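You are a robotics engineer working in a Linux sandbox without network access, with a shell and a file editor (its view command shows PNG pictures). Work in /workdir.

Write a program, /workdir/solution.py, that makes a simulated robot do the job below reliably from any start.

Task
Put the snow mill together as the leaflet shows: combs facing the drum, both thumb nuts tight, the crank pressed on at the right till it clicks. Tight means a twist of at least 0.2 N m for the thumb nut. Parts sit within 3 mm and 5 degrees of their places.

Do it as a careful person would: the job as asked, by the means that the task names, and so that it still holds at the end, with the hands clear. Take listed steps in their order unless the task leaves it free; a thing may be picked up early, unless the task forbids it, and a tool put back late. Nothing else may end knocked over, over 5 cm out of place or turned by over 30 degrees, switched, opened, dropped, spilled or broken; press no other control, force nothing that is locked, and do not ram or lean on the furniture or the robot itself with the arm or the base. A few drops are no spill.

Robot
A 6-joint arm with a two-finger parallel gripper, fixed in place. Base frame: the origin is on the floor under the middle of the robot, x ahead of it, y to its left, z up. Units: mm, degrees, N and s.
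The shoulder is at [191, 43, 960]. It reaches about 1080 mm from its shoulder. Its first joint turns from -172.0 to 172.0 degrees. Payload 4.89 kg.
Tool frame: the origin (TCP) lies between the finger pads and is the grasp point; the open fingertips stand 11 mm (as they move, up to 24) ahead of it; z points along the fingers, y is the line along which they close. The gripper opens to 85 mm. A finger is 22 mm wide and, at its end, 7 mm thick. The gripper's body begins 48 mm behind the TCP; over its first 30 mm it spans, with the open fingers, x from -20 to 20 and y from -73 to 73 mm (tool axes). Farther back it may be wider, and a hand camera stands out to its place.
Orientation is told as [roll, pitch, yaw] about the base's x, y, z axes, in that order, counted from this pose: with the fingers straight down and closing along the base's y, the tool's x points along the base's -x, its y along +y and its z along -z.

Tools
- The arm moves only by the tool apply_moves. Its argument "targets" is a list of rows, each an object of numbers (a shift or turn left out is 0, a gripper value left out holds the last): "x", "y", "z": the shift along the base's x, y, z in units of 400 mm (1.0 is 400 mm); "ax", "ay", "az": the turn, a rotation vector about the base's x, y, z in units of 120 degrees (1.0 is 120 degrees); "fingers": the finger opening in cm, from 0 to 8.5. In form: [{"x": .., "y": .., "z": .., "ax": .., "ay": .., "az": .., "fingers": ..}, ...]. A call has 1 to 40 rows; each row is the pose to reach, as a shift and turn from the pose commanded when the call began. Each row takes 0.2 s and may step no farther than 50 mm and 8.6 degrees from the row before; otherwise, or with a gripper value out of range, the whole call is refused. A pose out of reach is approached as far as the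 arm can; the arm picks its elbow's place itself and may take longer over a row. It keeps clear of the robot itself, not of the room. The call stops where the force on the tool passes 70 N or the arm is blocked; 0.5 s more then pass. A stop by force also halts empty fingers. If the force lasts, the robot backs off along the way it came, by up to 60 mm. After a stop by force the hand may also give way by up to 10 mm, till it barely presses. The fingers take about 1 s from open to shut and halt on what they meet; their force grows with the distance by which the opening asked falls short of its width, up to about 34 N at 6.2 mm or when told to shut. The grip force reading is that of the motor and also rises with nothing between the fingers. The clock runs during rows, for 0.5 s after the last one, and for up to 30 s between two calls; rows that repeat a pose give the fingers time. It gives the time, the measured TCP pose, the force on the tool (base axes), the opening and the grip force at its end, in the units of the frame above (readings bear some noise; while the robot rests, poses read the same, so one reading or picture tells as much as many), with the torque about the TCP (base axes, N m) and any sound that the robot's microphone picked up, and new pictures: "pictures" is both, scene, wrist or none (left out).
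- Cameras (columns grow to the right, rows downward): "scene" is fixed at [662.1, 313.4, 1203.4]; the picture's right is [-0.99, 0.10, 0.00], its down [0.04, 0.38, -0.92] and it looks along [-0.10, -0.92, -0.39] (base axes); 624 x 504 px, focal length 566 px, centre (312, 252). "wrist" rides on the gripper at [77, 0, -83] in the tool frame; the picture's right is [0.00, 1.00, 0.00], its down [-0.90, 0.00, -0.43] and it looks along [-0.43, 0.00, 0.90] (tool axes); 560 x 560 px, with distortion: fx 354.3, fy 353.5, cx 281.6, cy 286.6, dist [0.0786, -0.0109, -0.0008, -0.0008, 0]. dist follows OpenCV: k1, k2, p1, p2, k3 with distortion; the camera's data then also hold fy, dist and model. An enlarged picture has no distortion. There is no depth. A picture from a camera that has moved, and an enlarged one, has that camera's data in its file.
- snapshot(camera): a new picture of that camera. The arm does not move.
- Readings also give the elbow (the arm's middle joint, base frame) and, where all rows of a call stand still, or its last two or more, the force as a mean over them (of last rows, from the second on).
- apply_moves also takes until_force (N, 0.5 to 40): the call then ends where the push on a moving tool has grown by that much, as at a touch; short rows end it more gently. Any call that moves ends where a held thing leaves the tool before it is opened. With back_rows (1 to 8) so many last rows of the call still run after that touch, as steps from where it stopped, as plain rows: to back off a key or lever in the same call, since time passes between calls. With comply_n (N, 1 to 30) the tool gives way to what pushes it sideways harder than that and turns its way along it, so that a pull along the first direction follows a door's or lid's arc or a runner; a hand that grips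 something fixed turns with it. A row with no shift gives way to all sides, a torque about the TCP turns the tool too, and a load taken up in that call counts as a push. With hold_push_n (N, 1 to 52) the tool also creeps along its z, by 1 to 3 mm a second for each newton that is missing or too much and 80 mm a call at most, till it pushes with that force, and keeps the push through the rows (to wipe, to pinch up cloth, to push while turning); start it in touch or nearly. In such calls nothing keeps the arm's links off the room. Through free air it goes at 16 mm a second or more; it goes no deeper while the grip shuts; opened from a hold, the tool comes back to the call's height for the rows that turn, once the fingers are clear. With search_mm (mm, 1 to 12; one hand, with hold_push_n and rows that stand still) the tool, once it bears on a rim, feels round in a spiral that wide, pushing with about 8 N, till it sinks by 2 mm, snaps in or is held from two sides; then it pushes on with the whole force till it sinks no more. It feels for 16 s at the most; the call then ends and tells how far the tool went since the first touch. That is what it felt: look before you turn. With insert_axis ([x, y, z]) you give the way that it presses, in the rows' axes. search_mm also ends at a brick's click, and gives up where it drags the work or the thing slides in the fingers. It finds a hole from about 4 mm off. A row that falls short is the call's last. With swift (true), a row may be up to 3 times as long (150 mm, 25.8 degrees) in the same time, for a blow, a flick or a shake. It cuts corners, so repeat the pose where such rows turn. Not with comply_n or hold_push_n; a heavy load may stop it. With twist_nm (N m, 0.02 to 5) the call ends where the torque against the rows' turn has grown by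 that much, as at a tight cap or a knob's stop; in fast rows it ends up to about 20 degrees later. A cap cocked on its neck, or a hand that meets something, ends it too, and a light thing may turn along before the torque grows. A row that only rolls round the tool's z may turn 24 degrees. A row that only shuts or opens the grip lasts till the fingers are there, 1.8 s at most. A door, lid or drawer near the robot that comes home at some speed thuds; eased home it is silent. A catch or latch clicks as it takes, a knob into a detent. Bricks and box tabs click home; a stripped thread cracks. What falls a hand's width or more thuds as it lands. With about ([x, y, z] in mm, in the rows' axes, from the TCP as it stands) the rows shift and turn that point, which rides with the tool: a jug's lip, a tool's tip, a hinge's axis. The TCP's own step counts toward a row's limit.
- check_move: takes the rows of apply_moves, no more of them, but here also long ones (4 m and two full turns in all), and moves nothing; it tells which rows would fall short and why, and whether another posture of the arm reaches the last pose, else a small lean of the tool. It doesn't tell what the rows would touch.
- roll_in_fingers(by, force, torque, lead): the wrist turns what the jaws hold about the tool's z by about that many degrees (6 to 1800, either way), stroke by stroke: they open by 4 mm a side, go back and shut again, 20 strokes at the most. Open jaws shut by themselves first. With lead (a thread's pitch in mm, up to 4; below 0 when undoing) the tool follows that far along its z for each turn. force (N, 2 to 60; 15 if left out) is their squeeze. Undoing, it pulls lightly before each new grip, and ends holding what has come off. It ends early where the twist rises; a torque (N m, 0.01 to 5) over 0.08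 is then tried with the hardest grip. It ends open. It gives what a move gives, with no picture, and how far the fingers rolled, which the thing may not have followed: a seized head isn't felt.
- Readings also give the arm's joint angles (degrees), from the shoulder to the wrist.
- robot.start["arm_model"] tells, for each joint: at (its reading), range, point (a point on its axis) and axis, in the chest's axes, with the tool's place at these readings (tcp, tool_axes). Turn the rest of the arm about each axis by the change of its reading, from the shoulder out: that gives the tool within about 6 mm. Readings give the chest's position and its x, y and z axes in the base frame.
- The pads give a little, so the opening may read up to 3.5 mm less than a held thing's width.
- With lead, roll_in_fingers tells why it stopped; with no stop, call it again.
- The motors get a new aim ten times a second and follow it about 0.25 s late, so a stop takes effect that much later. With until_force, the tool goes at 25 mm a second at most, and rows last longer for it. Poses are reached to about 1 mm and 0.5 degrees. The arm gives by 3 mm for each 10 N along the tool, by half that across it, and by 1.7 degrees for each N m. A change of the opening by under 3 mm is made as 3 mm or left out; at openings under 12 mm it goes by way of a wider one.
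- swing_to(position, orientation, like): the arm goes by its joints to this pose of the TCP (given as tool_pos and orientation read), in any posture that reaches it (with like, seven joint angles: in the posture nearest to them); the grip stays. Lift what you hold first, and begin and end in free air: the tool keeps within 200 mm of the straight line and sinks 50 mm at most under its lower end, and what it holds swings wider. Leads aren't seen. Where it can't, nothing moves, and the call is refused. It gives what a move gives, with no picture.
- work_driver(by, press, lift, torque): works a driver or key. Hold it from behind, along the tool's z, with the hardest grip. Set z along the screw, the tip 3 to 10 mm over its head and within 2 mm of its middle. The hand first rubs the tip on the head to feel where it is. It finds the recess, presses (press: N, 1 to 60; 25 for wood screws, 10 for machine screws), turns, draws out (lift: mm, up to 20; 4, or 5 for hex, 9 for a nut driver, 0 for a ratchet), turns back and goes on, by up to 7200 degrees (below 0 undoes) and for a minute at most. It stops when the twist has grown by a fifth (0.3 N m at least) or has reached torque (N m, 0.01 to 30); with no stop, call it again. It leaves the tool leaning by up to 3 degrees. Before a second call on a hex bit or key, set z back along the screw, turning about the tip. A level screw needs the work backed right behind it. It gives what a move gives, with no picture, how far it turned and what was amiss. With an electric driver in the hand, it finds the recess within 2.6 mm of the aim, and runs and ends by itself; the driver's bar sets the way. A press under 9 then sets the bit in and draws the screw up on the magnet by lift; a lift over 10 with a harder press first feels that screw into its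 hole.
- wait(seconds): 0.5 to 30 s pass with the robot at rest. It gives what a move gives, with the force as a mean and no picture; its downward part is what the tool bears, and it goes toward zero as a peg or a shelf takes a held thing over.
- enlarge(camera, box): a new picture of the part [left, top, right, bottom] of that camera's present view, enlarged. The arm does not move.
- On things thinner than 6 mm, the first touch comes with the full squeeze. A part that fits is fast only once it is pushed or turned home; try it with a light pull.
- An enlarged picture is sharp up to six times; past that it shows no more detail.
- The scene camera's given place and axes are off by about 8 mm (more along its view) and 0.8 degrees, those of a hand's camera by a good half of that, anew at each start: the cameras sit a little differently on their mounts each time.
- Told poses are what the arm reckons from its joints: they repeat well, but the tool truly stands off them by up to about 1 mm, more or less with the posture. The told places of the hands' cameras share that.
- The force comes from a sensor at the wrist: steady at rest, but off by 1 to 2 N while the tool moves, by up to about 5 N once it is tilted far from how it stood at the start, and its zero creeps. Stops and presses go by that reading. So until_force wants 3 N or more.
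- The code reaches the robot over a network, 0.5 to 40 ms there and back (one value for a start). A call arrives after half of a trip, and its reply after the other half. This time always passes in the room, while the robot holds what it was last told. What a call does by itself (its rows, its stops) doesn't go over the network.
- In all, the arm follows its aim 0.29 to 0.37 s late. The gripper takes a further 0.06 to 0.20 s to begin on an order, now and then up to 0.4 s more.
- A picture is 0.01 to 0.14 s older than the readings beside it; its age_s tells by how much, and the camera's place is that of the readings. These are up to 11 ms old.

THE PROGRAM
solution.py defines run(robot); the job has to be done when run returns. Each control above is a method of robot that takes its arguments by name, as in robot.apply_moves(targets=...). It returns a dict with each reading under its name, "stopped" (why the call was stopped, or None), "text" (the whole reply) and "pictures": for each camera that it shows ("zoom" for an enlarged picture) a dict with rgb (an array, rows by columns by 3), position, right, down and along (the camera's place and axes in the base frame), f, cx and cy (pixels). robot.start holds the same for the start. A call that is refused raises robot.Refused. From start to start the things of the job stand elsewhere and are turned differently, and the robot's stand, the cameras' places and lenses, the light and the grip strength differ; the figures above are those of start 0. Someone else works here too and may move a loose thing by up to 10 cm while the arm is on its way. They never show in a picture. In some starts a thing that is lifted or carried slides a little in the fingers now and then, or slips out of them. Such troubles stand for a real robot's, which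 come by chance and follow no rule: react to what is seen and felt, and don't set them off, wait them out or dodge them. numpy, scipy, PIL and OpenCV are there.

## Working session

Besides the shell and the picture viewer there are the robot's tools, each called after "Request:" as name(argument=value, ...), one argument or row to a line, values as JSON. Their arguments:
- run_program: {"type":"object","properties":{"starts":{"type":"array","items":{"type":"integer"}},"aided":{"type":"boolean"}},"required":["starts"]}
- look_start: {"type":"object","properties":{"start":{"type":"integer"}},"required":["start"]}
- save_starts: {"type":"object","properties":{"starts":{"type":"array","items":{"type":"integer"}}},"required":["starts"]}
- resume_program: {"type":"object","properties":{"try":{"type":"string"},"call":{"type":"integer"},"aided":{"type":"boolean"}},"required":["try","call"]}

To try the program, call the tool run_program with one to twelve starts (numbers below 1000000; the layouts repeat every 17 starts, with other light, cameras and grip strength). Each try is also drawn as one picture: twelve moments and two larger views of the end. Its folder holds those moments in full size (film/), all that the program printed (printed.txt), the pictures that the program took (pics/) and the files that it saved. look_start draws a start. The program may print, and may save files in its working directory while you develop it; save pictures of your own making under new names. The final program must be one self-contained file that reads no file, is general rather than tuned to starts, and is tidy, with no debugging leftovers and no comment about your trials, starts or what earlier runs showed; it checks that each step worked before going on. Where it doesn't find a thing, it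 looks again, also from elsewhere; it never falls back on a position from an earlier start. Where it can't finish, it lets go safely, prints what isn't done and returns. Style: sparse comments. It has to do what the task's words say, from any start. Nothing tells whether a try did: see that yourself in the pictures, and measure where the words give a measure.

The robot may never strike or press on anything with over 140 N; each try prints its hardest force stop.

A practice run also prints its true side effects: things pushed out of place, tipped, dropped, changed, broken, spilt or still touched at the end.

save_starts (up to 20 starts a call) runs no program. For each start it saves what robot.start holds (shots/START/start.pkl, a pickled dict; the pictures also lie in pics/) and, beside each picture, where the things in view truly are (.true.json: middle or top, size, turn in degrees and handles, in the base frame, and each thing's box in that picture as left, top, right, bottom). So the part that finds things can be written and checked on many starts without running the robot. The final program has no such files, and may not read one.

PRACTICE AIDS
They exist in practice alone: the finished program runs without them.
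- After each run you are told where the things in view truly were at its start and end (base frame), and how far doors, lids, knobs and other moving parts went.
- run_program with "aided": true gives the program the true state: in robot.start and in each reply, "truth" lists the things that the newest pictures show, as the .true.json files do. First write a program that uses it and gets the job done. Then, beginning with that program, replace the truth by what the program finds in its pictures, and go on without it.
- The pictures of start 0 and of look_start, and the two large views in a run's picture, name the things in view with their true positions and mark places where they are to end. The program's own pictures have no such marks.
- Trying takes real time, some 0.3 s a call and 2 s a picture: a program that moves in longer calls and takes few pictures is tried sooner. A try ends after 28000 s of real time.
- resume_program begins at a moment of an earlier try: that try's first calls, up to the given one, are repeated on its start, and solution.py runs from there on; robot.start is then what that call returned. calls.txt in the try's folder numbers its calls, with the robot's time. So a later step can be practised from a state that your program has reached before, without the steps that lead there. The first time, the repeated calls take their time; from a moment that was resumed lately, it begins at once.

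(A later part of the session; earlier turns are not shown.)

```bash
cd /workdir; cat src/e_bench.py
```

```text
# ---------------------------------------------------------------- the bench

class Bench:
    """What stands where, and how to move and look around without touching it."""

    def __init__(self, robot):
        self.robot, self.arm = robot, Arm(robot)
        self.kin = self.arm.kin
        self.mill = self.leaflet = self.ground = self.held = self.hold = None
        self.parts = []

    def things(self, without=()):
        fixed = [(MILL, self.mill), (LEAFLET, self.leaflet)]
        loose = [(p.kind.model, p.pose) for p in self.parts if p is not self.held and p not in without]
        return [(model, T) for model, T in fixed + loose if T is not None]

    def table(self):
        return TABLE if self.mill is None else self.mill[2, 3]

    def load(self):
        return [(self.held.kind.model, self.hold)] if self.held else []

    def room(self, tool, width, things, load=(), limit=12.0):
        """The least room around the hand, its load and the arm's links."""
        balls, least = self.kin.links(tool), limit
        for model, T in [(gripper(width), tool)] + [(model, tool @ hold) for model, hold in load]:
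            for other, O in things:
                least = clearance(model, T, other, O, least)
        for other, O in things:
            least = other.nearness(carry(inv(O), balls), least + 50) - 50
        return min(least, balls[:, 2].min() - self.table() - 50)

    def height(self, tool, width, load=()):
        """How far the hand and its load are over the table."""
        return min(carry(tool @ hold, model.corners)[:, 2].min()
                   for model, hold in [(gripper(width), np.eye(4)), *load]) - self.table()

    def harm(self, tools):
        """How bad it would be if the load fell from each of these poses: from high up, or onto or beside something."""
        model = self.held.kind.model
        points = np.array([carry(T @ self.hold, model.frame[::1 + len(model.frame) // 60]) for T in tools])
        harm = 1 + ((points[..., 2].min(1) - self.table()) / 55) ** 2
        for other, O in self.things():
            local = carry(inv(O), points * [1, 1, 0] + [0, 0, O[2, 3]])
            distance = np.linalg.norm(local - np.clip(local, other.low, other.high), axis=2).min(1)
            harm += np.interp(distance, *(((0, 60), (8, 0)) if other is MILL else ((0, 25), (5, 0))))
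        inside = [cv2.pointPolygonTest(self.ground, p[:2], True) for p in carry(inv(self.mill), points.mean(1))]
        return harm + np.interp(inside, (-30, 50), (5, 0))

    def low_way(self, start, goal, clear):
        """The stops of the least harmful way for a load over a lattice, or None. clear(A, B) tells if a leg is free."""
        a, b = self.kin.split(start), self.kin.split(goal)
        ahead, (low, high) = (b - a)[:3] * [1, 1, 0], sorted((a[2], b[2]))
        count, across = int(np.linalg.norm(ahead) // 45) + 1, 45 * unit(cross(ahead, UP))
        levels = {*(low + np.array([0, 15, 35])), *np.arange(low + 60, high - 10, 30), *(high + np.array([0, 12, 30]))}
        stops = [start, goal]
        for share in np.arange(-2, count + 3) / count:
            middle = self.kin.join(np.r_[a[:3] + share * ahead, (a + np.clip(share, 0, 1) * (b - a))[3:]])
            stops += [shifted(middle, side * across + [0, 0, z - a[2]]) for side in range(-4, 5) for z in levels]
        places, harm = np.array(stops)[:, :3, 3], self.harm(stops)
        lengths = cdist(places, places)
        costs = csr_matrix((lengths + 1) * (harm + harm[:, None]) * (lengths < 80))
        free = functools.lru_cache(None)(lambda j, k: clear(stops[j], stops[k]))
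        for _ in range(300):
            before, chain = csgraph.dijkstra(costs, indices=1, return_predecessors=True)[1], [0]
            while chain[-1] > 1 or len(chain) == 1:
                chain.append(before[chain[-1]])
            if chain[-1] != 1:
                break
            blocked = [k for k in chain[1:-1] if not free(k, k)]
            legs = [] if blocked else [(j, k) for j, k in zip(chain, chain[1:]) if not free(j, k)]
            if not blocked and not legs:
                return [self.kin.nearest(stops[k]) for k in chain[1:-1]]
            costs.data[np.isin(costs.indices, blocked)] = np.inf
            for j, k in legs:
                costs[j, k] = costs[k, j] = np.inf
        return None

    def routes(self, goal):
        """Ways to the goal: low, straight, over the top or round about; those that keep well clear come first."""
        def room(T):
            return min(self.room(T, self.arm.width, things, load), self.height(T, self.arm.width, load))

        def leg(A, B):
            return [self.kin.nearest(T) for T in self.kin.line(A, B, 13, 5)]

        def spare(poses, enough):
            """The least room on the way. Right over either end it need not be more than at that end."""
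            least = 12.0
            for T in poses:
                free = room(T) if self.kin.reaches(T, 0) else 0
                if not any(free > own - 1 and np.hypot(*(T - E)[:2, 3]) < 10 and gap(T, E)[1] < 3 for E, own in ends):
                    least = min(least, free)
                if least < enough:
                    break
            return least

        def detours():
            if load and np.hypot(*(goal - start)[:2, 3]) > 40:
                yield self.low_way(start, goal, lambda A, B: spare(leg(A, B), 11.9) > 11.9) or ()
            yield ()
            for rise in (0, 15, 30, 50, 80, 130, 190, 260):
                yield [shifted(T, [0, 0, max(start[2, 3], goal[2, 3]) + rise - T[2, 3]]) for T in (start, goal)]
            for shifts in np.random.default_rng(0).uniform((-140, -140, 0), (140, 140, 160), (150, 2, 3)):
                if max((least for least, _ in tight), default=0) < 2.5:
                    yield [self.kin.nearest(shifted(T, shift)) for T, shift in zip((start, goal), shifts)]

        start, things, load, tight = self.arm.tool, self.things(), self.load(), []
        ends, stride = [(T, room(T)) for T in (start, goal)], 2 if load else 3
        for between in detours():
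            stops = [start, *between, goal]
            legs = [leg(A, B) for A, B in zip(stops, stops[1:]) if sum(gap(A, B)) > 0.5]
            path = [T for poses in legs for T in poses[:-1][stride - 1::stride] + poses[-1:]] or [goal]
            least = spare(itertools.chain(*legs), 1.5)
            if least > 11.9:
                yield path
            elif least >= 1.5:
                tight.append((least, path))
        yield from (path for _, path in sorted(tight, key=lambda t: -t[0]))

    def travel(self, goal):
        for path in self.routes(goal):
            if self.arm.can_pass(path):
                return self.arm.go(*path, step=44)
        raise Failed("no clear way for the hand")

    def outlooks(self, point, distance, slant=0.0, roll=None):
        """Tool poses from which the hand camera sees this point, those nearest the slant and the wrist's roll first."""
        roll, options = self.kin.solve(self.arm.tool).roll if roll is None else roll, []
        for lean, yaw, share in itertools.product((25.5, 13, 0, -15), range(0, 360, 15), (1.0, 0.8)):
            turned = pose(yaw=yaw, pitch=lean) @ DOWN
            T = shifted(turned, point - carry(turned @ self.arm.mount, [0, 0, distance * share]))
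            if self.kin.reaches(T, 6) and np.hypot(*(T[:3, 3] - self.kin.foot)[:2]) > 430:
                cost = abs(25.5 - lean - slant) * 6 + abs(self.kin.solve(T).roll - roll) * 0.3 + (1 - share) * 400
                options.append((cost, T))
        things = self.things()
        for _, T in sorted(options, key=lambda o: o[0]):
            if self.room(T, self.arm.width, things, self.load(), 25) >= 25:
                yield T

    def look_at(self, point, reach, distance, slant=0.0, roll=None):
        """A picture of the table within reach of a point, or None if the arm cannot get one."""
        for T in itertools.islice(self.outlooks(point, distance, slant, roll), 4):
            try:
                self.travel(T)
            except Failed:
                continue
            return self.picture(point + reach * np.array([[1, 0, 0], [-1, 0, 0], [0, 1, 0], [0, -1, 0]])
                                @ pose(yaw=heading(T))[:3, :3].T)
        return None

    def picture(self, points=None):
        self.arm.rest()
        return self.arm.picture(points)

    def close_up(self, model, T, margin=10.0):
        return self.picture(carry(T, list(itertools.product(*zip(model.low - margin, model.high + margin)))))

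    def in_sight(self, model, T, others, tool):
        """The length of a model's edges that the hand camera would see from this pose."""
        camera = tool @ self.arm.mount
        index = model.showing(carry(inv(T), camera[:3, 3]))
        points = carry(T, model.points[index])
        local = carry(inv(camera), points)
        seen = np.abs(local[:, :2]).max(1) < 0.7 * local[:, 2]
        for other, O in [*others, (gripper(self.arm.width), tool)]:
            seen[seen] = ~other.hides(carry(inv(O), points[seen]), carry(inv(O), camera[:3, 3]), 0.2)
        return model.weights[index][seen].sum()

    def inspect(self, model, T, others, slants=()):
        """A close picture of a placed model: from elsewhere if slants are given or too little of it shows from here."""
        if slants or self.in_sight(model, T, others, self.arm.tool) < 70:
            tools = [U for slant in slants or (0, 35)
                     for U in itertools.islice(self.outlooks(carry(T, model.middle), 210, slant), 24)
                     if gap(U, self.arm.tool)[1] > 25]
            if tools:
                self.travel(max(tools, key=lambda U: self.in_sight(model, T, others, U)))
        return self.close_up(model, T)

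    def scene(self):
        picture = self.robot.snapshot(camera="scene")["pictures"]["scene"]
        camera = pose(*picture["position"])
        camera[:3, :3] = np.c_[picture["right"], picture["down"], picture["along"]]
        return View(picture, camera)

    def spot_mill(self, view):
        """The mill's rough pose from the teal patches of a picture, or None."""
        patches = cv2.morphologyEx(np.uint8(teal(view.rgb)), cv2.MORPH_OPEN, np.ones((5, 5)))
        _, _, stats, centres = cv2.connectedComponentsWithStats(patches)
        spots, found = [], [(0.45, None)]
        for area, centre in zip(stats[1:, 4], centres[1:]):
            ray = view.camera[:3, :3] @ np.r_[(centre - view.centre) / view.f, 1]
            depth = (TABLE + 65 - view.camera[2, 3]) / min(ray[2], -1e-3)
            spot = view.camera[:3, 3] + depth * ray
            if np.hypot(*spot[:2]) < 1150:
                spots.append((area * depth ** 2, *spot[:2]))
        for _, x, y in sorted(spots, reverse=True)[:2]:
            plan = TableMap([view], pose(x, y, TABLE), (-150, 150), (-150, 150))
            for T, flip in itertools.product(plan.find(MILL, np.eye(4), 180, 4), (0, 180)):
                T = T @ pose(yaw=flip)
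                T = best_match([view], MILL, T, T @ grid((0, 6, 2), (1, 6, 2), (2, 8, 4), (5, 3, 1.5)), blur=1.5)[0]
                T, support = refine([view], MILL, T, [5, 5, 5, 0.1, 0.1, 3], reaches=(3, 2, 1))
                facing = T[:2, 1] @ T[:2, 3] > 0
                found.append((support + 0.08 * facing, T))
        return max(found, key=lambda f: f[0])[1]

    def spot_leaflet(self, views):
        T, mill = self.mill @ pose(0, 185), [(MILL, self.mill)]
        outlines = [Outline(view, LEAFLET, T, hand=False, border=-5000) for view in views]
        for search, blur in ((grid((0, 200, 10), (1, 100, 6), (5, 12, 2)), 4),
                             (grid((0, 10, 2), (1, 6, 1), (5, 2, 0.5)), 1)):
            T = (T @ search)[np.argmax(sum(o.match(T @ search, blur) for o in outlines))]
        self.leaflet = refine(views, LEAFLET, T, [4, 4, 1, 0.3, 0.1, 1], mill, (4, 2))[0]

    def find_mill(self):
        """Spots the mill with the room's camera or by looking round, and then from above."""
        while self.kin.solve(self.arm.tool).swing < MAST_SWING + 3:
            axis = pose(*self.kin.foot)
            self.arm.go(axis @ pose(yaw=4) @ inv(axis) @ self.arm.tool)
        points = (carry(pose(yaw=swing), [780, 0, TABLE]) for swing in (-45, -20, -70, 10, 45, 75))
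        for view in itertools.chain([self.scene()], (self.look_at(point, 380, 520) for point in points)):
            self.mill = self.spot_mill(view) if view else None
            if self.mill is not None:
                break
        else:
            raise Failed("the mill is not in sight")
        self.spot_leaflet([view])
        for slant in (0, 15, 25):
            near = self.look_at(carry(self.mill, [0, 0, 60]), 230, 330, slant)
            mill = self.spot_mill(near) if near else None
            if mill is not None:
                self.mill = mill
                return self.spot_leaflet([view, near])

    def calibrate(self):
        arm, views, pads = self.arm, [], []
        facing = self.kin.solve(shifted(DOWN, self.mill[:3, 3]))
        outline = carry(self.mill, list(itertools.product((-55, 55), (-75, 75), (70, 135))))
        for roll, height in ((150, 175), (100, 250), (45, 175), (-45, 175), (-80, 250), (-135, 175)):
            T = shifted(pose(yaw=facing.roll - roll) @ DOWN, carry(self.mill, [0, 0, height]))
            self.travel(self.kin.nearest(T))
            views.append(self.picture(outline))
        self.travel(self.kin.nearest(shifted(arm.tool, self.mill[:3, :3] @ [0, -130, 20])))
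        for width in (24, 50, OPEN):
            arm.grip(width)
            tips = itertools.product((-14, 14), (-width / 2 - 12, width / 2 + 12), (-22, 26))
            pads.append(self.picture(carry(arm.tool, list(tips))))
        mill, mount, support = calibration(views, pads, self.mill, arm.mount)
        trace("CAL", untwist(mill), untwist(inv(MOUNT) @ mount), support)
        if support < 0.6:
            raise Failed("the pictures of the mill do not agree")
        self.mill, arm.mount = mill, mount

    def weigh(self, kind, T, views, others, reach=2.0):
        """The pose near T of a part that lies on the table, and how well the pictures bear it out."""
        search = grid((0, reach, 1), (1, reach, 1), (5, 2 + reach, 2))
        T, score = best_match(views, kind.model, T, around(kind.model, T, search), others, 0.8)
        if score < kind.sure / 2:
            return T, score / 2
        T = refine(views, kind.model, T, [1.5, 1.5, 0.3, 0.05, 0.05, 3], others, (1.5, 0.8, 0.4, 0.2))[0]
        return T, best_match(views, kind.model, T, T[None], others)[1]

    def review(self, views):
        """Forgets the loose parts that these pictures no longer show in their places."""
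        for part in [p for p in self.parts if not p.seated]:
            model, others = part.kind.model, self.things([part])
            if sum(Outline(view, model, part.pose, others).weights.sum() for view in views) > 0.3 * model.weights.sum():
                T, score = self.weigh(part.kind, part.pose, views, others)
                trace("  review", part.kind.name, round(score, 2), untwist(inv(part.pose) @ T))
                part.pose = T
                if score < 0.85 * part.kind.sure:
                    self.parts.remove(part)

    def fits_in(self, kind, T):
        """Whether a part at this pose would be a new one, not a known thing or a picture in the leaflet."""
        middle = carry(T, kind.model.middle)
        x, y, _ = carry(inv(self.leaflet), middle)
        if abs(x) < 230 and y > -8 or np.abs(carry(inv(self.mill), middle)[:2]).max() < 48:
            return False
        return all(clearance(kind.model, T, other, O, 0) > (-1.5 if other is kind.model else -4)
                   and (other is not kind.model or apart(other, T, O) > 14)
                   for other, O in self.things())

    def candidates(self, kind, views, plan, lyings, batch=slice(24), askew=0, hints=()):
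        """The places where these pictures may show a part, as (score, pose), the best first."""
        def weigh(T, reach=2.0):
            T, score = self.weigh(kind, T, views, known, reach)
            if score > kind.sure / 2:
                seen = sum(Outline(view, model, T, known).weights.sum() for view in views if view.shows(model, T))
                score *= kind.marked(views, T, known)
                score *= min(1, seen / model.weights[model.showing(carry(inv(T), T[:3, 3] + [3, 2, 900]))].sum())
            return score, T

        def best_first(found):
            return sorted(found, key=lambda f: -f[0])

        model, known = kind.model, self.things()
        guesses = [T for lying in lyings
                   for T in plan.find(model, lying, kind.period if lying is kind.lying else 360, batch.stop)[batch]]
        if kind is DRUMS:
            guesses += [p.pose @ pose(z=33) @ flip for p in self.parts if p.kind is RESTS for flip in turns(180)]
        found = best_first(map(weigh, [*guesses, *hints]))
        found = best_first(found + [weigh(T @ turn, 4) for _, T in found[:3] for turn in kind.mimics if T[2, 2] > 0.9])
        if askew and found and model.radius < 30:
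            x, y, _ = carry(found[0][1], model.middle)
            found = best_first(found + [weigh(placed(model, lying, x, y, self.table(), yaw), 4)
                                        for lying in lyings for yaw in range(0, 360, 15)])
        for _, T in found[:askew]:
            score, T = weigh(propped(views, model, T, known), 0)
            if carry(T, model.corners)[:, 2].min() > self.table() - 2.5:
                found.append((0.88 * score, T))
        trace("  search", kind.name, len(views), np.array([(s, T[2, 2]) for s, T in best_first(found)[:5]]).T); trace()
        return best_first(found)

    def missing(self):
        return [kind for kind in KINDS if sum(p.kind is kind for p in self.parts) < kind.count]

    def search(self, views, xs, ys):
        """Adds the missing parts that these pictures show standing on a patch of the table."""
        plan = None
        for kind in self.missing():
            if plan is None or kind in (COMBS, NUTS):
                plan = TableMap(views, self.mill, xs, ys, self.things())
            for batch in (slice(24), slice(24, 160)):
                for score, T in self.candidates(kind, views, plan, [kind.lying], batch):
                    if score > kind.sure and kind in self.missing() and self.fits_in(kind, T):
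                        self.parts.append(Part(kind, T))
                if kind not in self.missing():
                    break

    def seek(self, kind, views, xs, ys, count, askew, hints=()):
        """Where on a patch these pictures may show a missing part, lying in any way, as (score, pose)."""
        if not views:
            return []
        covers = [(TOWER if model is MILL else model, T) for model, T in self.things() if model is not REST]
        plan, lyings = TableMap(views, self.mill, xs, ys, covers), (*kind.attitudes, *kind.leaning)
        return [(score, T) for score, T in self.candidates(kind, views, plan, lyings, slice(count), askew, hints)
                if score > 0.5 * kind.sure and self.fits_in(kind, T)]

    def leads(self, kind, views, xs, ys):
        """Rough poses for a missing part, first where the pictures show something that is not accounted for."""
        clumps = [self.mill @ placed(kind.model, kind.lying, x, y, 0, 0)
                  for x, y in TableMap(views, self.mill, xs, ys, self.things()).clumps()
                  if self.ground is not None and cv2.pointPolygonTest(self.ground, (x, y), True) > -25][:2]
        poses = [T for _, T in self.seek(kind, views, xs, ys, 40, 3)] + clumps
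        trace("  clumps", [carry(inv(self.mill), T[:3, 3]).round() for T in clumps])
        return sorted(poses, key=lambda T: all(apart(kind.model, T, U) > 35 for U in clumps))

    def hunt(self, views, xs, ys, checked):
        """Looks closely at the places of a patch where a missing part may lie, but for those checked before."""
        for kind in self.missing():
            model, best, surest, limit = kind.model, None, 0.85 * kind.sure, len(checked) + 4
            for T in self.leads(kind, views, xs, ys):
                if surest > 1.25 * kind.sure or len(checked) == limit:
                    break
                if all(other is not kind or apart(model, T, U) > 35 for other, U in checked):
                    checked.append((kind, T))
                    close = self.circle(carry(T, model.middle), model.radius + 45)
                    x, y, _ = carry(inv(self.mill) @ T, model.middle)
                    for score, U in self.seek(kind, close, (x - 110, x + 110), (y - 110, y + 110), 10, 5, [T]):
                        if score > surest and apart(model, T, U) < 60:
                            best, surest = U, score
            if best is not None:
                self.parts.append(Part(kind, best))

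    def circle(self, point, reach):
        """Close pictures of a point from above and from three sides."""
        return list(filter(None, (self.look_at(point, reach, 220, slant, roll)
                                  for slant, roll in ((0, None), (25, -110), (25, 0), (25, 110)))))

    def survey(self, fallen=False):
        """Looks over the table, from above and then from other sides, till all parts are found."""
        views, checked, patch = [], [], ((-450, 420), (-330, 230))
        for slant, shift in ((0, 0), (25, 50), (35, -50)):
            for x, y in ((0, -170), (-260, -170), (-260, 60), (0, 70), (240, 60), (240, -170)):
                views += filter(None, [self.look_at(carry(self.mill, [x + shift, y, 10]), 190, 340, slant)])
            self.spot_leaflet(views)
            self.review(views)
            if not fallen:
                self.search(views, *patch)
            if fallen or slant:
                self.hunt(views, *patch, checked)
            if not self.missing():
                return

    def find_again(self, point):
        """Looks what has changed around a point, and then, for what is missing, all over the table."""
        views, checked, (x, y, _) = [], [], carry(inv(self.mill), point)
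        for shots in (((0, 0, 0), (25, 0, -40)), ((0, 70, 30), (0, -70, 30))):
            for slant, dx, dy in shots:
                views += filter(None, [self.look_at(carry(self.mill, [x + dx, y + dy, 10]), 170, 300, slant)])
            self.review(views)
            self.hunt(views, (x - 190, x + 190), (y - 190, y + 190), checked)
            if not self.missing():
                return
        self.survey(True)
```

```bash
cd /workdir; cat src/c_vision.py; cat src/d_kinds.py
```

```text
# ---------------------------------------------------------------- vision

class View:
    """An undistorted picture, with the camera's pose and, for the hand camera, the tool's."""

    def __init__(self, picture, camera, tool=None, width=None):
        self.rgb = np.ascontiguousarray(picture["rgb"])
        self.f, self.centre = picture["f"], np.array([picture["cx"], picture["cy"]]) - 0.5
        self.camera, self.tool, self.width = camera, tool, width
        self.size = np.array(self.rgb.shape[1::-1])
        self.image = cv2.GaussianBlur(self.rgb.astype(np.float32), (0, 0), 0.8)
        steps = np.linalg.norm(np.diff(self.image, axis=1), axis=2)
        self.grain, self.fields = max(0.6, float(np.median(steps[steps > 0.05]))), {}

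    def project(self, local):
        return local[..., :2] / np.maximum(local[..., 2:], 1.0) * self.f + self.centre

    def pixel(self, points):
        return self.project(carry(inv(self.camera), points))

    def inside(self, pixels, border=4):
        return np.all((pixels >= border) & (pixels < self.size - border - 1), axis=-1)

    def shows(self, model, T):
        return self.inside(self.pixel(carry(T, model.frame[::16]))).any()

    def hand(self):
        return [] if self.tool is None else [(gripper(self.width), self.tool)]

    def mask(self, things):
        """The pixels that these (model, pose) pairs cover."""
        mask = np.zeros(self.rgb.shape[:2], np.uint8)
        for model, T in things:
            for solid in model.solids:
                local = carry(inv(self.camera) @ T, solid.corners)
                if local[:, 2].min() > 8:
                    cv2.fillConvexPoly(mask, cv2.convexHull(np.int32(self.project(local).round())), 1)
        return mask

    def field(self, shrink, blur):
        """The direction field, in hundredths."""
        if (shrink, blur) not in self.fields:
            small = cv2.resize(self.image, None, fx=1 / shrink, fy=1 / shrink, interpolation=cv2.INTER_AREA)
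            if shrink > 1:
                small = cv2.GaussianBlur(small, (0, 0), 0.7)
            field = cv2.resize(direction_field(small, 2.5 * self.grain, blur), tuple(self.size))
            self.fields[shrink, blur] = np.int8(np.round(100 * field))
        return self.fields[shrink, blur]

    def nearest_edges(self, pixels, normals, radius):
        """For each pixel, the offset along its normal to the likeliest edge, and that edge's weight."""
        stride = 0.5 if radius < 8 else 1.0
        offsets = np.arange(-radius - 2, radius + 2.01, stride)
        along = normals[:, ::-1] * [-1, 1]
        at = (pixels[:, None, None] + offsets[:, None, None] * normals[:, None, None]
              + np.arange(-2, 3)[:, None] * along[:, None, None]).reshape(len(pixels), -1, 2)
        strip = cv2.remap(self.image, at.astype(np.float32), None, cv2.INTER_LINEAR, borderMode=cv2.BORDER_REPLICATE)
        strip = strip.reshape(len(pixels), len(offsets), 5, 3).mean(2)
        slope = np.linalg.norm(strip[:, 2:] - strip[:, :-2], axis=2) / (2 * stride)
        left, mid, right, offsets = slope[:, :-2], slope[:, 1:-1], slope[:, 2:], offsets[2:-2]
        strength = mid / (mid + 5 * self.grain) * ((mid > left) & (mid >= right) & (mid > 1.6 * self.grain))
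        best = np.arange(len(pixels)), np.argmax(strength * np.exp(-1.4 * (offsets / radius) ** 2), axis=1)
        bend = np.minimum(left[best] - 2 * mid[best] + right[best], -1e-6)
        return offsets[best[1]] + np.clip(0.5 * (left - right)[best] / bend, -1, 1) * stride, strength[best]


def direction_field(image, floor, blur):
    """Edge directions as doubled-angle vectors, near 1 long on any clear edge."""
    gx, gy = (cv2.Sobel(image, cv2.CV_32F, k, 1 - k, scale=0.125) for k in (1, 0))
    xx, yy, xy = (cv2.transform(a * b, np.ones((1, 3))) for a, b in ((gx, gx), (gy, gy), (gx, gy)))
    return cv2.GaussianBlur(np.dstack([xx - yy, 2 * xy]) / (xx + yy + floor ** 2)[..., None], (0, 0), blur)


class Outline:
    """The edges of a model that a view should show, given the things that may hide them."""

    def __init__(self, view, model, T, others=(), hand=True, border=4):
        eye = view.camera[:3, 3]
        index = model.showing(carry(inv(T), eye))
        world = carry(T, model.points[index])
        keep = view.inside(view.pixel(world), border)
        keep &= np.abs(np.sum(unit(eye - world) * (model.tangents[index] @ T[:3, :3].T), 1)) < 0.97
        sight = unit(carry(T, model.middle) - eye)
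        for other, O in list(others) + (view.hand() if hand else []):
            if np.linalg.norm(cross(carry(O, other.middle) - eye, sight)) < other.radius + model.radius:
                keep[keep] = ~other.hides(carry(inv(O), world[keep]), carry(inv(O), eye), slack=0.2)
        index = index[keep]
        self.view, self.points = view, model.points[index]
        self.tangents, self.weights = model.tangents[index], model.weights[index]
        self.scale = view.f / np.linalg.norm(carry(T, model.middle) - eye)

    def project(self, local, pick=slice(None)):
        """Pixels and edge normals for one model-to-camera transform, or for a stack of them."""
        turn, shift = np.swapaxes(local[..., :3, :3], -1, -2), local[..., None, :3, 3]
        pixels = self.view.project(self.points[pick] @ turn + shift)
        ahead = self.view.project((self.points[pick] + 0.1 * self.tangents[pick]) @ turn + shift)
        return pixels, unit(ahead - pixels)[..., ::-1] * [-1, 1]

    def match(self, poses, blur):
        """Weighted sum of the edge evidence for each of a stack of poses."""
        pick = slice(None, None, 1 + len(self.points) // 160)
        pixels, n = self.project(inv(self.view.camera) @ poses, pick)
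        col, row = np.moveaxis(np.clip(pixels.round().astype(int), 0, self.view.size - 1), -1, 0)
        shrink = max(1, round(self.scale / 2.2))
        field = self.view.field(shrink, max(0.7, round(blur * self.scale / shrink * 2) / 2))[row, col] / 100
        evidence = field[..., 0] * (n[..., 0] ** 2 - n[..., 1] ** 2) + field[..., 1] * 2 * n[..., 0] * n[..., 1]
        return evidence * self.view.inside(pixels) @ self.weights[pick] * pick.step


def grid(*axes):
    """Twists on a grid; each axis is (index, reach, step)."""
    twists = np.zeros((1, 6))
    for index, reach, step in axes:
        values = np.arange(-round(reach / step), round(reach / step) + 1) * step
        twists = (twists[:, None] + values[:, None] * np.eye(6)[index]).reshape(-1, 6)
    stack = np.tile(np.eye(4), (len(twists), 1, 1))
    stack[:, :3, :3] = Rotation.from_rotvec(twists[:, 3:], degrees=True).as_matrix()
    stack[:, :3, 3] = twists[:, :3]
    return stack


def best_match(views, model, T, poses, others=(), blur=0.5):
    """The pose near T that the pictures bear out best, and its score."""
    outlines = [o for o in (Outline(v, model, T, others) for v in views if v.shows(model, T)) if len(o.points)]
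    if not outlines:
        return T, 0.0
    seen = max(sum(o.weights.sum() for o in outlines), 0.12 * model.weights.sum())
    scores = sum(o.match(poses, blur) for o in outlines) / seen
    return poses[np.argmax(scores)], float(scores.max())


def adjust(outlines, place, sigma, reaches):
    """Robust least squares on edge distances. place(x) gives each outline's model-to-camera transform."""
    sigma = np.maximum(np.array(sigma, float), 1e-4)
    x, support = np.zeros(len(sigma)), 0.0
    live = [k for k, o in enumerate(outlines) if len(o.points)]
    for reach in reaches if live else ():
        now, nudged = place(x), [place(x + 0.01 * e) for e in np.eye(len(x))]
        rows = []
        for k in live:
            o = outlines[k]
            pixels, normals = o.project(now[k])
            radius = int(reach * o.scale + 2)
            miss, strength = o.view.nearest_edges(pixels, normals, radius)
            moved = o.project(np.array([n[k] for n in nudged]))[0]
            slopes = np.sum((moved - pixels) * normals, 2).T / 0.01
            noise = np.full(len(miss), 0.5 + 0.08 * o.scale)
            rows.append(np.c_[miss, strength, o.weights, noise, np.full(len(miss), radius), slopes])
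        rows = np.vstack(rows)
        (miss, strength, length, noise, radius), J = rows[:, :5].T, rows[:, 5:]
        step = np.zeros(len(x))
        for k in range(7):
            error = miss - J @ step
            w = strength * length / 6 / noise ** 2 / (1 + (error / np.maximum(noise, radius / (1.5 + k))) ** 2) ** 2
            step = np.linalg.solve(J.T @ (J * w[:, None]) + np.diag(sigma ** -2), J.T @ (w * miss) - x / sigma ** 2)
        x = x + step
        support = np.sum(length * ((np.abs(miss - J @ step) < 1.5 * noise) & (strength > 0))) / length.sum()
    return x, float(support)


def refine(views, model, T, sigma, others=(), reaches=(1.5, 0.8, 0.4, 0.2), axes=None):
    """Fits a model's pose. sigma gives its freedom along and about the axes (default: level, at its middle)."""
    if axes is None:
        axes = pose(*carry(T, model.middle))
    rest, views = inv(axes) @ T, [v for v in views if v.shows(model, T)]
    outlines = [Outline(v, model, T, others) for v in views]
    eyes = [inv(v.camera) @ axes for v in views]
    x, support = adjust(outlines, lambda x: [e @ twist(x) @ rest for e in eyes], sigma, reaches)
    return axes @ twist(x) @ rest, support


def placed(model, lying, x, y, z, yaw):
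    """The pose of a model that lies as given, with its middle over a point."""
    return pose(x, y, z, yaw) @ pose(*-carry(lying, model.middle)[:2]) @ lying


class TableMap:
    """Pictures laid onto level planes over a patch of the table, for finding shapes at any place and turn."""

    STEP, BINS, MARGIN = 2.0, 12, 60

    def __init__(self, views, origin, xs, ys, others=()):
        self.views, self.origin, self.corner = views, origin, np.array([xs[0], ys[0]])
        self.size = tuple(int(2 * (high - low) / self.STEP) for low, high in (xs, ys))
        self.clear = [1 - cv2.dilate(v.mask(list(others) + v.hand()), np.ones((7, 7))) for v in views]
        self.levels = {}

    def laid(self, height):
        """Each picture on the plane at this height, with a mask of where it shows that plane."""
        for view, clear in zip(self.views, self.clear):
            A = inv(view.camera) @ self.origin @ pose(*self.corner, height)
            K = np.array([[view.f, 0, view.centre[0]], [0, view.f, view.centre[1]], [0, 0, 1]])
            H = K @ np.c_[A[:3, :2] * self.STEP / 2, A[:3, 3]]
            size, flags = self.size, cv2.WARP_INVERSE_MAP | cv2.INTER_LINEAR
            seen = cv2.erode(cv2.warpPerspective(clear, H, size, flags=flags), np.ones((5, 5)))
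            yield view, cv2.warpPerspective(view.image, H, size, flags=flags), seen.astype(np.float32)

    def level(self, height):
        if height not in self.levels:
            total, count = 0.0, 0.35
            for view, image, seen in self.laid(height):
                total = total + direction_field(image, 3.5 * view.grain, 0.8)[::2, ::2] * seen[::2, ::2, None]
                count = count + seen[::2, ::2]
            field = np.pad(total / count[..., None], ((self.MARGIN,) * 2,) * 2 + ((0, 0),))
            angles = np.arange(self.BINS) * 2 * np.pi / self.BINS
            self.levels[height] = [np.int8(field @ np.float32([np.cos(a), np.sin(a)]) * 100) for a in angles]
        return self.levels[height]

    def clumps(self):
        """Where sharp edges crowd together, the densest place first."""
        total, count = np.zeros(self.size[::-1]), 0.35
        for _, image, seen in self.laid(12):
            total, count = total + np.linalg.norm(direction_field(image, 16, 0.8), axis=2) * seen, count + seen
        density = cv2.GaussianBlur(total / count, (0, 0), 12)
        peaks = np.argwhere((density == ndimage.maximum_filter(density, 41)) & (density > 0.1))
        return [self.corner + self.STEP / 2 * p[::-1] for p in sorted(peaks, key=lambda p: -density[tuple(p)])]

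    def find(self, model, lying, period, count):
        """The likeliest poses of a model that lies as given and looks the same after each period of turn."""
        index = model.showing(carry(inv(lying), [0.3, 0.2, 3000]))
        points, along = carry(lying, model.points[index]), model.tangents[index] @ lying[:3, :3].T
        share = np.cumsum(model.weights[index] * (np.hypot(*along[:, :2].T) > 0.6))
        pick = np.searchsorted(share, (np.arange(90) + 0.5) / 90 * share[-1])
        points, along = points[pick], along[pick]
        centre = carry(lying, model.middle) * [1, 1, 0]
        planes = [self.level(int(round(z / 4)) * 4) for z in points[:, 2]]
        rows, cols = np.array(planes[0][0].shape) - 2 * self.MARGIN
        yaws = np.linspace(0, period, int(np.ceil(period / np.clip(170 / model.radius, 2.5, 8))), endpoint=False)
        peaks = []
        for sector in np.array_split(yaws, max(1, period // 90)):
            best, turn = np.full((rows, cols), -30000, np.int16), np.zeros((rows, cols), np.float32)
            for yaw in sector:
                cells = np.int32(np.round(carry(pose(yaw=yaw), points - centre)[:, :2] / self.STEP)) + self.MARGIN
                bins = np.round((np.degrees(np.arctan2(along[:, 1], along[:, 0])) + yaw + 90) / 180 * self.BINS)
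                score = np.zeros((rows, cols), np.int16)
                for plane, (c, r), b in zip(planes, cells, np.int32(bins) % self.BINS):
                    score += plane[b][r:r + rows, c:c + cols]
                turn[score > best] = yaw
                best = np.maximum(best, score)
            r, c = np.nonzero((best == ndimage.maximum_filter(best, 7)) & (best > 700))
            peaks += zip(best[r, c], self.corner[0] + self.STEP * c, self.corner[1] + self.STEP * r, turn[r, c])
        peaks.sort(reverse=True)
        return [self.origin @ placed(model, lying, x, y, 0, yaw) for _, x, y, yaw in peaks[:count]]


def teal(rgb):
    hue, saturation, value = np.moveaxis(cv2.cvtColor(cv2.GaussianBlur(rgb, (0, 0), 1), cv2.COLOR_RGB2HSV), -1, 0)
    return (hue > 76) & (hue < 100) & (saturation > 75) & (value > 14)


def colours(views, model, T, others=()):
    """A placed model's pixels, and how bright each is beside what lies around the model."""
    pixels, shades = [np.zeros((0, 3))], [np.zeros(0)]
    for view in views:
        own, hidden = view.mask([(model, T)]), view.mask(view.hand())
        ring = cv2.dilate(own, np.ones((31, 31))) > (own | hidden)
        for other, O in others:
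            if np.linalg.norm(carry(O, other.middle) - view.camera[:3, 3]) < np.linalg.norm((T - view.camera)[:3, 3]):
                hidden |= view.mask([(other, O)])
        if ring.any():
            pixels.append(view.image[own > hidden])
            shades.append(pixels[-1].sum(1) / (np.percentile(view.image[ring].sum(1), 70) + 1))
    return np.vstack(pixels), np.concatenate(shades)


def brassy(pixels, _):
    _, green, blue = pixels[pixels.min(1) < 235].T
    return np.sum((green - blue) / (green + blue + 20) > 0.19) / (len(green) + 1)


def dark(pixels, shades):
    return np.sum(shades < 0.62) / (len(shades) + 1) - brassy(pixels, shades)


def around(model, T, poses):
    """T moved by each of these motions about the model's middle."""
    middle = pose(*carry(T, model.middle))
    return middle @ poses @ inv(middle) @ T


def apart(model, A, B):
    """How far apart a model's middle is at two poses."""
    return np.linalg.norm(carry(A, model.middle) - carry(B, model.middle))


def propped(views, model, T, others):
    """The pose near T of a part that may lie askew on something."""
    for search, blur in ((grid((0, 4, 2), (1, 4, 2), (2, 10, 2)), 1.2), (grid((3, 20, 4), (4, 20, 4), (5, 8, 4)), 1.0),
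                         (grid((0, 2, 1), (1, 2, 1), (2, 3, 1)), 0.8), (grid((3, 6, 2), (4, 6, 2), (5, 4, 2)), 0.6)):
        T = best_match(views, model, T, around(model, T, search), others, blur)[0]
    return refine(views, model, T, [1.5, 1.5, 2, 3, 3, 3], others)[0]


def sighting(view, model, T):
    """Where a model stands by this one picture, however the camera may be off."""
    axes = shifted(view.camera, carry(T, model.middle) - view.camera[:3, 3])
    for search, blur in ((grid((0, 16, 2), (1, 16, 2), (2, 16, 4)), 1.5),
                         (grid((0, 2, 1), (1, 2, 1), (2, 4, 2), (5, 2, 1)), 0.6)):
        T = best_match([view], model, T, axes @ search @ inv(axes) @ T, blur=blur)[0]
    return refine([view], model, T, [2, 2, 3, 0.8, 0.8, 0.8], reaches=(2, 1.5, 1, 0.6, 0.3), axes=axes)


def calibration(views, pads, mill, mount):
    """The mill's pose and the hand camera's mount that suit pictures of the mill and of the finger pads."""
    def remount(mount):
        for view in views + pads:
            view.camera = view.tool @ mount

    def misfit(x):
        goal = carry(mill @ twist(x[6:]), marks)
        misses = [(carry(tool @ mount @ twist(x[:6]) @ T, marks) - goal) * support ** 2 for tool, T, support in seen]
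        return np.r_[np.ravel(misses), x / [4, 4, 4, 0.8, 0.8, 0.8, 8, 8, 10, 0.12, 0.12, 1.5]]

    def place(x):
        eye, moved = inv(mount @ twist(x[:6])), mill @ twist(x[6:12])
        return ([eye @ inv(view.tool) @ shifted(moved, play) for view, play in zip(views, x[13:].reshape(-1, 3))]
                + [eye @ np.diag([1, 1 + x[12] / 100, 1, 1])] * len(pads))

    def pad_outlines():
        return [Outline(view, gripper(view.width), view.tool, hand=False) for view in pads]

    marks = MILL.corners[::25]
    seen = [(view.tool, inv(view.camera) @ T, support) for view in views for T, support in [sighting(view, MILL, mill)]]
    x = optimize.least_squares(misfit, np.zeros(12), loss="soft_l1").x
    mount, mill = mount @ twist(x[:6]), mill @ twist(x[6:])
    remount(mount)
    # Turning about the vertical leaves the camera's height open: the pads settle it.
    lifts = grid((2, 16, 0.5))
    lift = lifts[np.argmax(sum(o.match(o.view.tool @ lifts, 0.4) for o in pad_outlines()))]
    mount, mill = inv(lift) @ mount, lift @ mill
    for reaches in ((1.5, 1, 0.7), (0.7, 0.4, 0.2)):
        remount(mount)
        sigma = [2, 2, 2, 0.5, 0.5, 0.5, 2, 2, 2, 0.1, 0.1, 0.5, 0.5] + [0.2] * 3 * len(views)
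        x, support = adjust([Outline(view, MILL, mill) for view in views] + pad_outlines(), place, sigma, reaches)
        mount, mill = mount @ twist(x[:6]), mill @ twist(x[6:12])
    return mill, mount, support


# ---------------------------------------------------------------- parts and grasps

# hold: the part's pose in the tool frame
Grasp = collections.namedtuple("Grasp", "hold width cost")
ROUND = 45, 65, 90, 115, 135, 160, 180


def turns(step, axis="yaw"):
    return [pose(**{axis: angle}) for angle in range(0, 360, step)]


def pinch(at, width, depths, yaw=0.0, leans=range(0, 43, 6), cost=0.0, flipped=0.0):
    """Grasps from above that close along y turned by yaw, the fingertips so deep past the given point."""
    return [Grasp(inv(pose(*at, yaw + flip) @ pose(pitch=lean) @ DOWN @ pose(z=depth - fingertip(width))), width,
                  cost + extra + 1.5 * rank)
            for rank, depth in enumerate(depths) for flip, extra in ((0, 0), (180, flipped))
            for lean in sorted({*leans, *(-a for a in leans)})]


def resting(model, *attitudes):
    """The poses of a model that lies on the table at each (pitch, roll)."""
    poses = [pose(pitch=pitch, roll=roll) for pitch, roll in attitudes]
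    return [raised(T, -carry(T, model.corners)[:, 2].min()) for T in poses]


def top_and_bottom(height, leans):
    """Grasps that close on the top and the bottom of a part that lies on its side."""
    return [g._replace(hold=g.hold @ pose(roll=90)) for g in pinch((0, -height / 2, 0), height, [3], 0, leans, 10)]


def block_grasps(height):
    """Grasps that move a fallen bearing or keeper, or turn it over."""
    return (pinch((0, 0, height / 2), 19.2, [3, 0], 90, ROUND, 9) + pinch((0, 0, height / 2), 32, [3, 0], 0, ROUND, 9)
            + top_and_bottom(height, (0, 25, 65, 90)))


class Kind:
    """A sort of part. Twins are the turns that leave it the same, mimics those that nearly do.
    Fallen are the other ways it can lie flat, from the nearest to upright on, leaning those that are askew.
    Its mark is the piece that tells it from look-alikes, by its colour or by its outline beside the body."""

    def __init__(self, name, model, count, grasps=(), twins=(np.eye(4),), mimics=(), period=360,
                 lying=np.eye(4), fallen=(), leaning=(), mark=None, body=None, colour=None, sure=0.4):
        self.name, self.model, self.count, self.grasps = name, model, count, grasps
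        self.twins, self.mimics, self.period = twins, mimics, period
        self.lying, self.attitudes, self.leaning = lying, (lying, *fallen), leaning
        self.mark, self.body, self.colour, self.sure = mark or model, body, colour, sure

    def marked(self, views, T, others):
        """1 if the pictures show the mark of such a part at this pose, down to 0.5 if they do not."""
        if self.colour:
            return np.interp(self.colour(*colours(views, self.mark, T, others)), (0.05, 0.3), (0.5, 1))
        if self.body:
            _, score = best_match(views, self.mark, T, T[None], [*others, (self.body, T)], 0.8)
            return np.interp(score, (0.1, 0.3), (0.5, 1))
        return 1.0


class Part:
    def __init__(self, kind, T):
        self.kind, self.pose, self.seated = kind, T, False


HOPPERS = Kind("hopper", HOPPER, 1, pinch((0, 0, 40), 78, [8], 90) + pinch((0, 0, 40), 78, [8], cost=1),
               turns(180), period=180, sure=0.5)
LIDS = Kind("lid", LID, 1, [g for yaw in range(0, 90, 15) for g in pinch((0, 0, 22), 21.6, [6], yaw)],
            turns(90), period=90, mark=Model(LID.solids[2:]), colour=dark, sure=0.62)
DRAWERS = Kind("drawer", DRAWER, 1,
               pinch((0, -57.5, 33), 12, [12, 6], -90, flipped=20)
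               + pinch((0, -63, 36), 12, [6], -90, cost=3, flipped=20)
               + [g for yaw in (90, 180, 270)
                  for g in pinch(carry(pose(yaw=yaw), (0, -42.6, 45)), 2.8, [9], yaw, (0, 12, 24, 36), 15)],
               mimics=turns(90)[1:], mark=Model(DRAWER.solids[1:]), body=Model(DRAWER.solids[:1]), sure=0.55)
SCREENS = Kind("screen", SCREEN, 1, pinch((0, -58.5, 13), 11.2, [8, 5], -90, flipped=20), mimics=turns(90)[1:],
               mark=Model(SCREEN.solids[2:]), colour=dark, sure=0.55)
RESTS = Kind("drum rest", REST, 1, twins=turns(180), period=180, sure=0.42)
DRUMS = Kind("drum", DRUM, 1, pinch((0, 0, 0), 71, [-5.7], 90, [0]), turns(12, "roll"), turns(180)[1:],
             leaning=[pose(z=z, pitch=a) for z, a in ((40, 0), (28, 15), (28, -15), (48, 30), (48, -30))],
             lying=pose(z=17), mark=Model([rod(5, 59, 77, axis=0)]), colour=brassy, sure=0.3)
CRANKS = Kind("crank", CRANK, 1,
              pinch((12, 30.6, 0), 82.8, [4.5], 180, [0], flipped=20)
              + pinch((3.5, 0, 0), 22, [5], 180, (0, 10), 12) + pinch((19.6, 32, 0), 5, [5], 90, (0, 12), 12),
              lying=pose(0, 0, 10.6, 0, -2.35, -1.1), mark=Model(CRANK.solids[2:3]), colour=dark, sure=0.44)
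COMBS = Kind("comb", COMB, 2,
             pinch((0, 0, 55), 4, [4, 1], 0, (0, 10, 20))
             + pinch((0, 10.5, 14), 46, [0], 90, (45, 65, 90, 115), 9)
             + pinch((0, 0, 25), 79, [4], 90, (45, 55, 85, 110), 9),
             mimics=turns(180)[1:], fallen=resting(COMB, (0, 90), (0, -110.6), (0, -90)),
             leaning=resting(COMB, (0, 62), (0, 112), (0, -62)), sure=0.4)
NUTS = Kind("thumb nut", NUT, 2,
            pinch((0, 0, 15), 27.2, [4], 0, (0, 4, 8, 16, 30)) + pinch((0, 0, 12.4), 27.2, [4, -1.5], 0, ROUND, 9)
            + top_and_bottom(19, [0]),
            turns(15), period=8, fallen=[pose(z=12.6, roll=90), pose(z=19, roll=180)],
            leaning=[pose(z=4.9, roll=45.3)], colour=brassy, sure=0.58)
BEARINGS = Kind("bearing", BEARING, 2,
                pinch((0, 0, 9), 19.2, [4, 1], 90) + pinch((0, 0, 9), 32, [4, 1], cost=5) + block_grasps(16),
                turns(180), period=180, fallen=resting(BEARING, (90, 0), (0, 90), (0, 180)), colour=brassy, sure=0.42)
KEEPERS = Kind("keeper", KEEPER, 2,
               pinch((0, 0, 15), 19.2, [1, 0], 90) + pinch((0, 0, 15), 32, [4], cost=5) + block_grasps(19.4),
               turns(180), period=180, fallen=resting(KEEPER, (90, 0), (0, 90), (0, 180)), colour=dark, sure=0.38)
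KINDS = HOPPERS, LIDS, DRAWERS, SCREENS, RESTS, DRUMS, CRANKS, COMBS, NUTS, BEARINGS, KEEPERS
```

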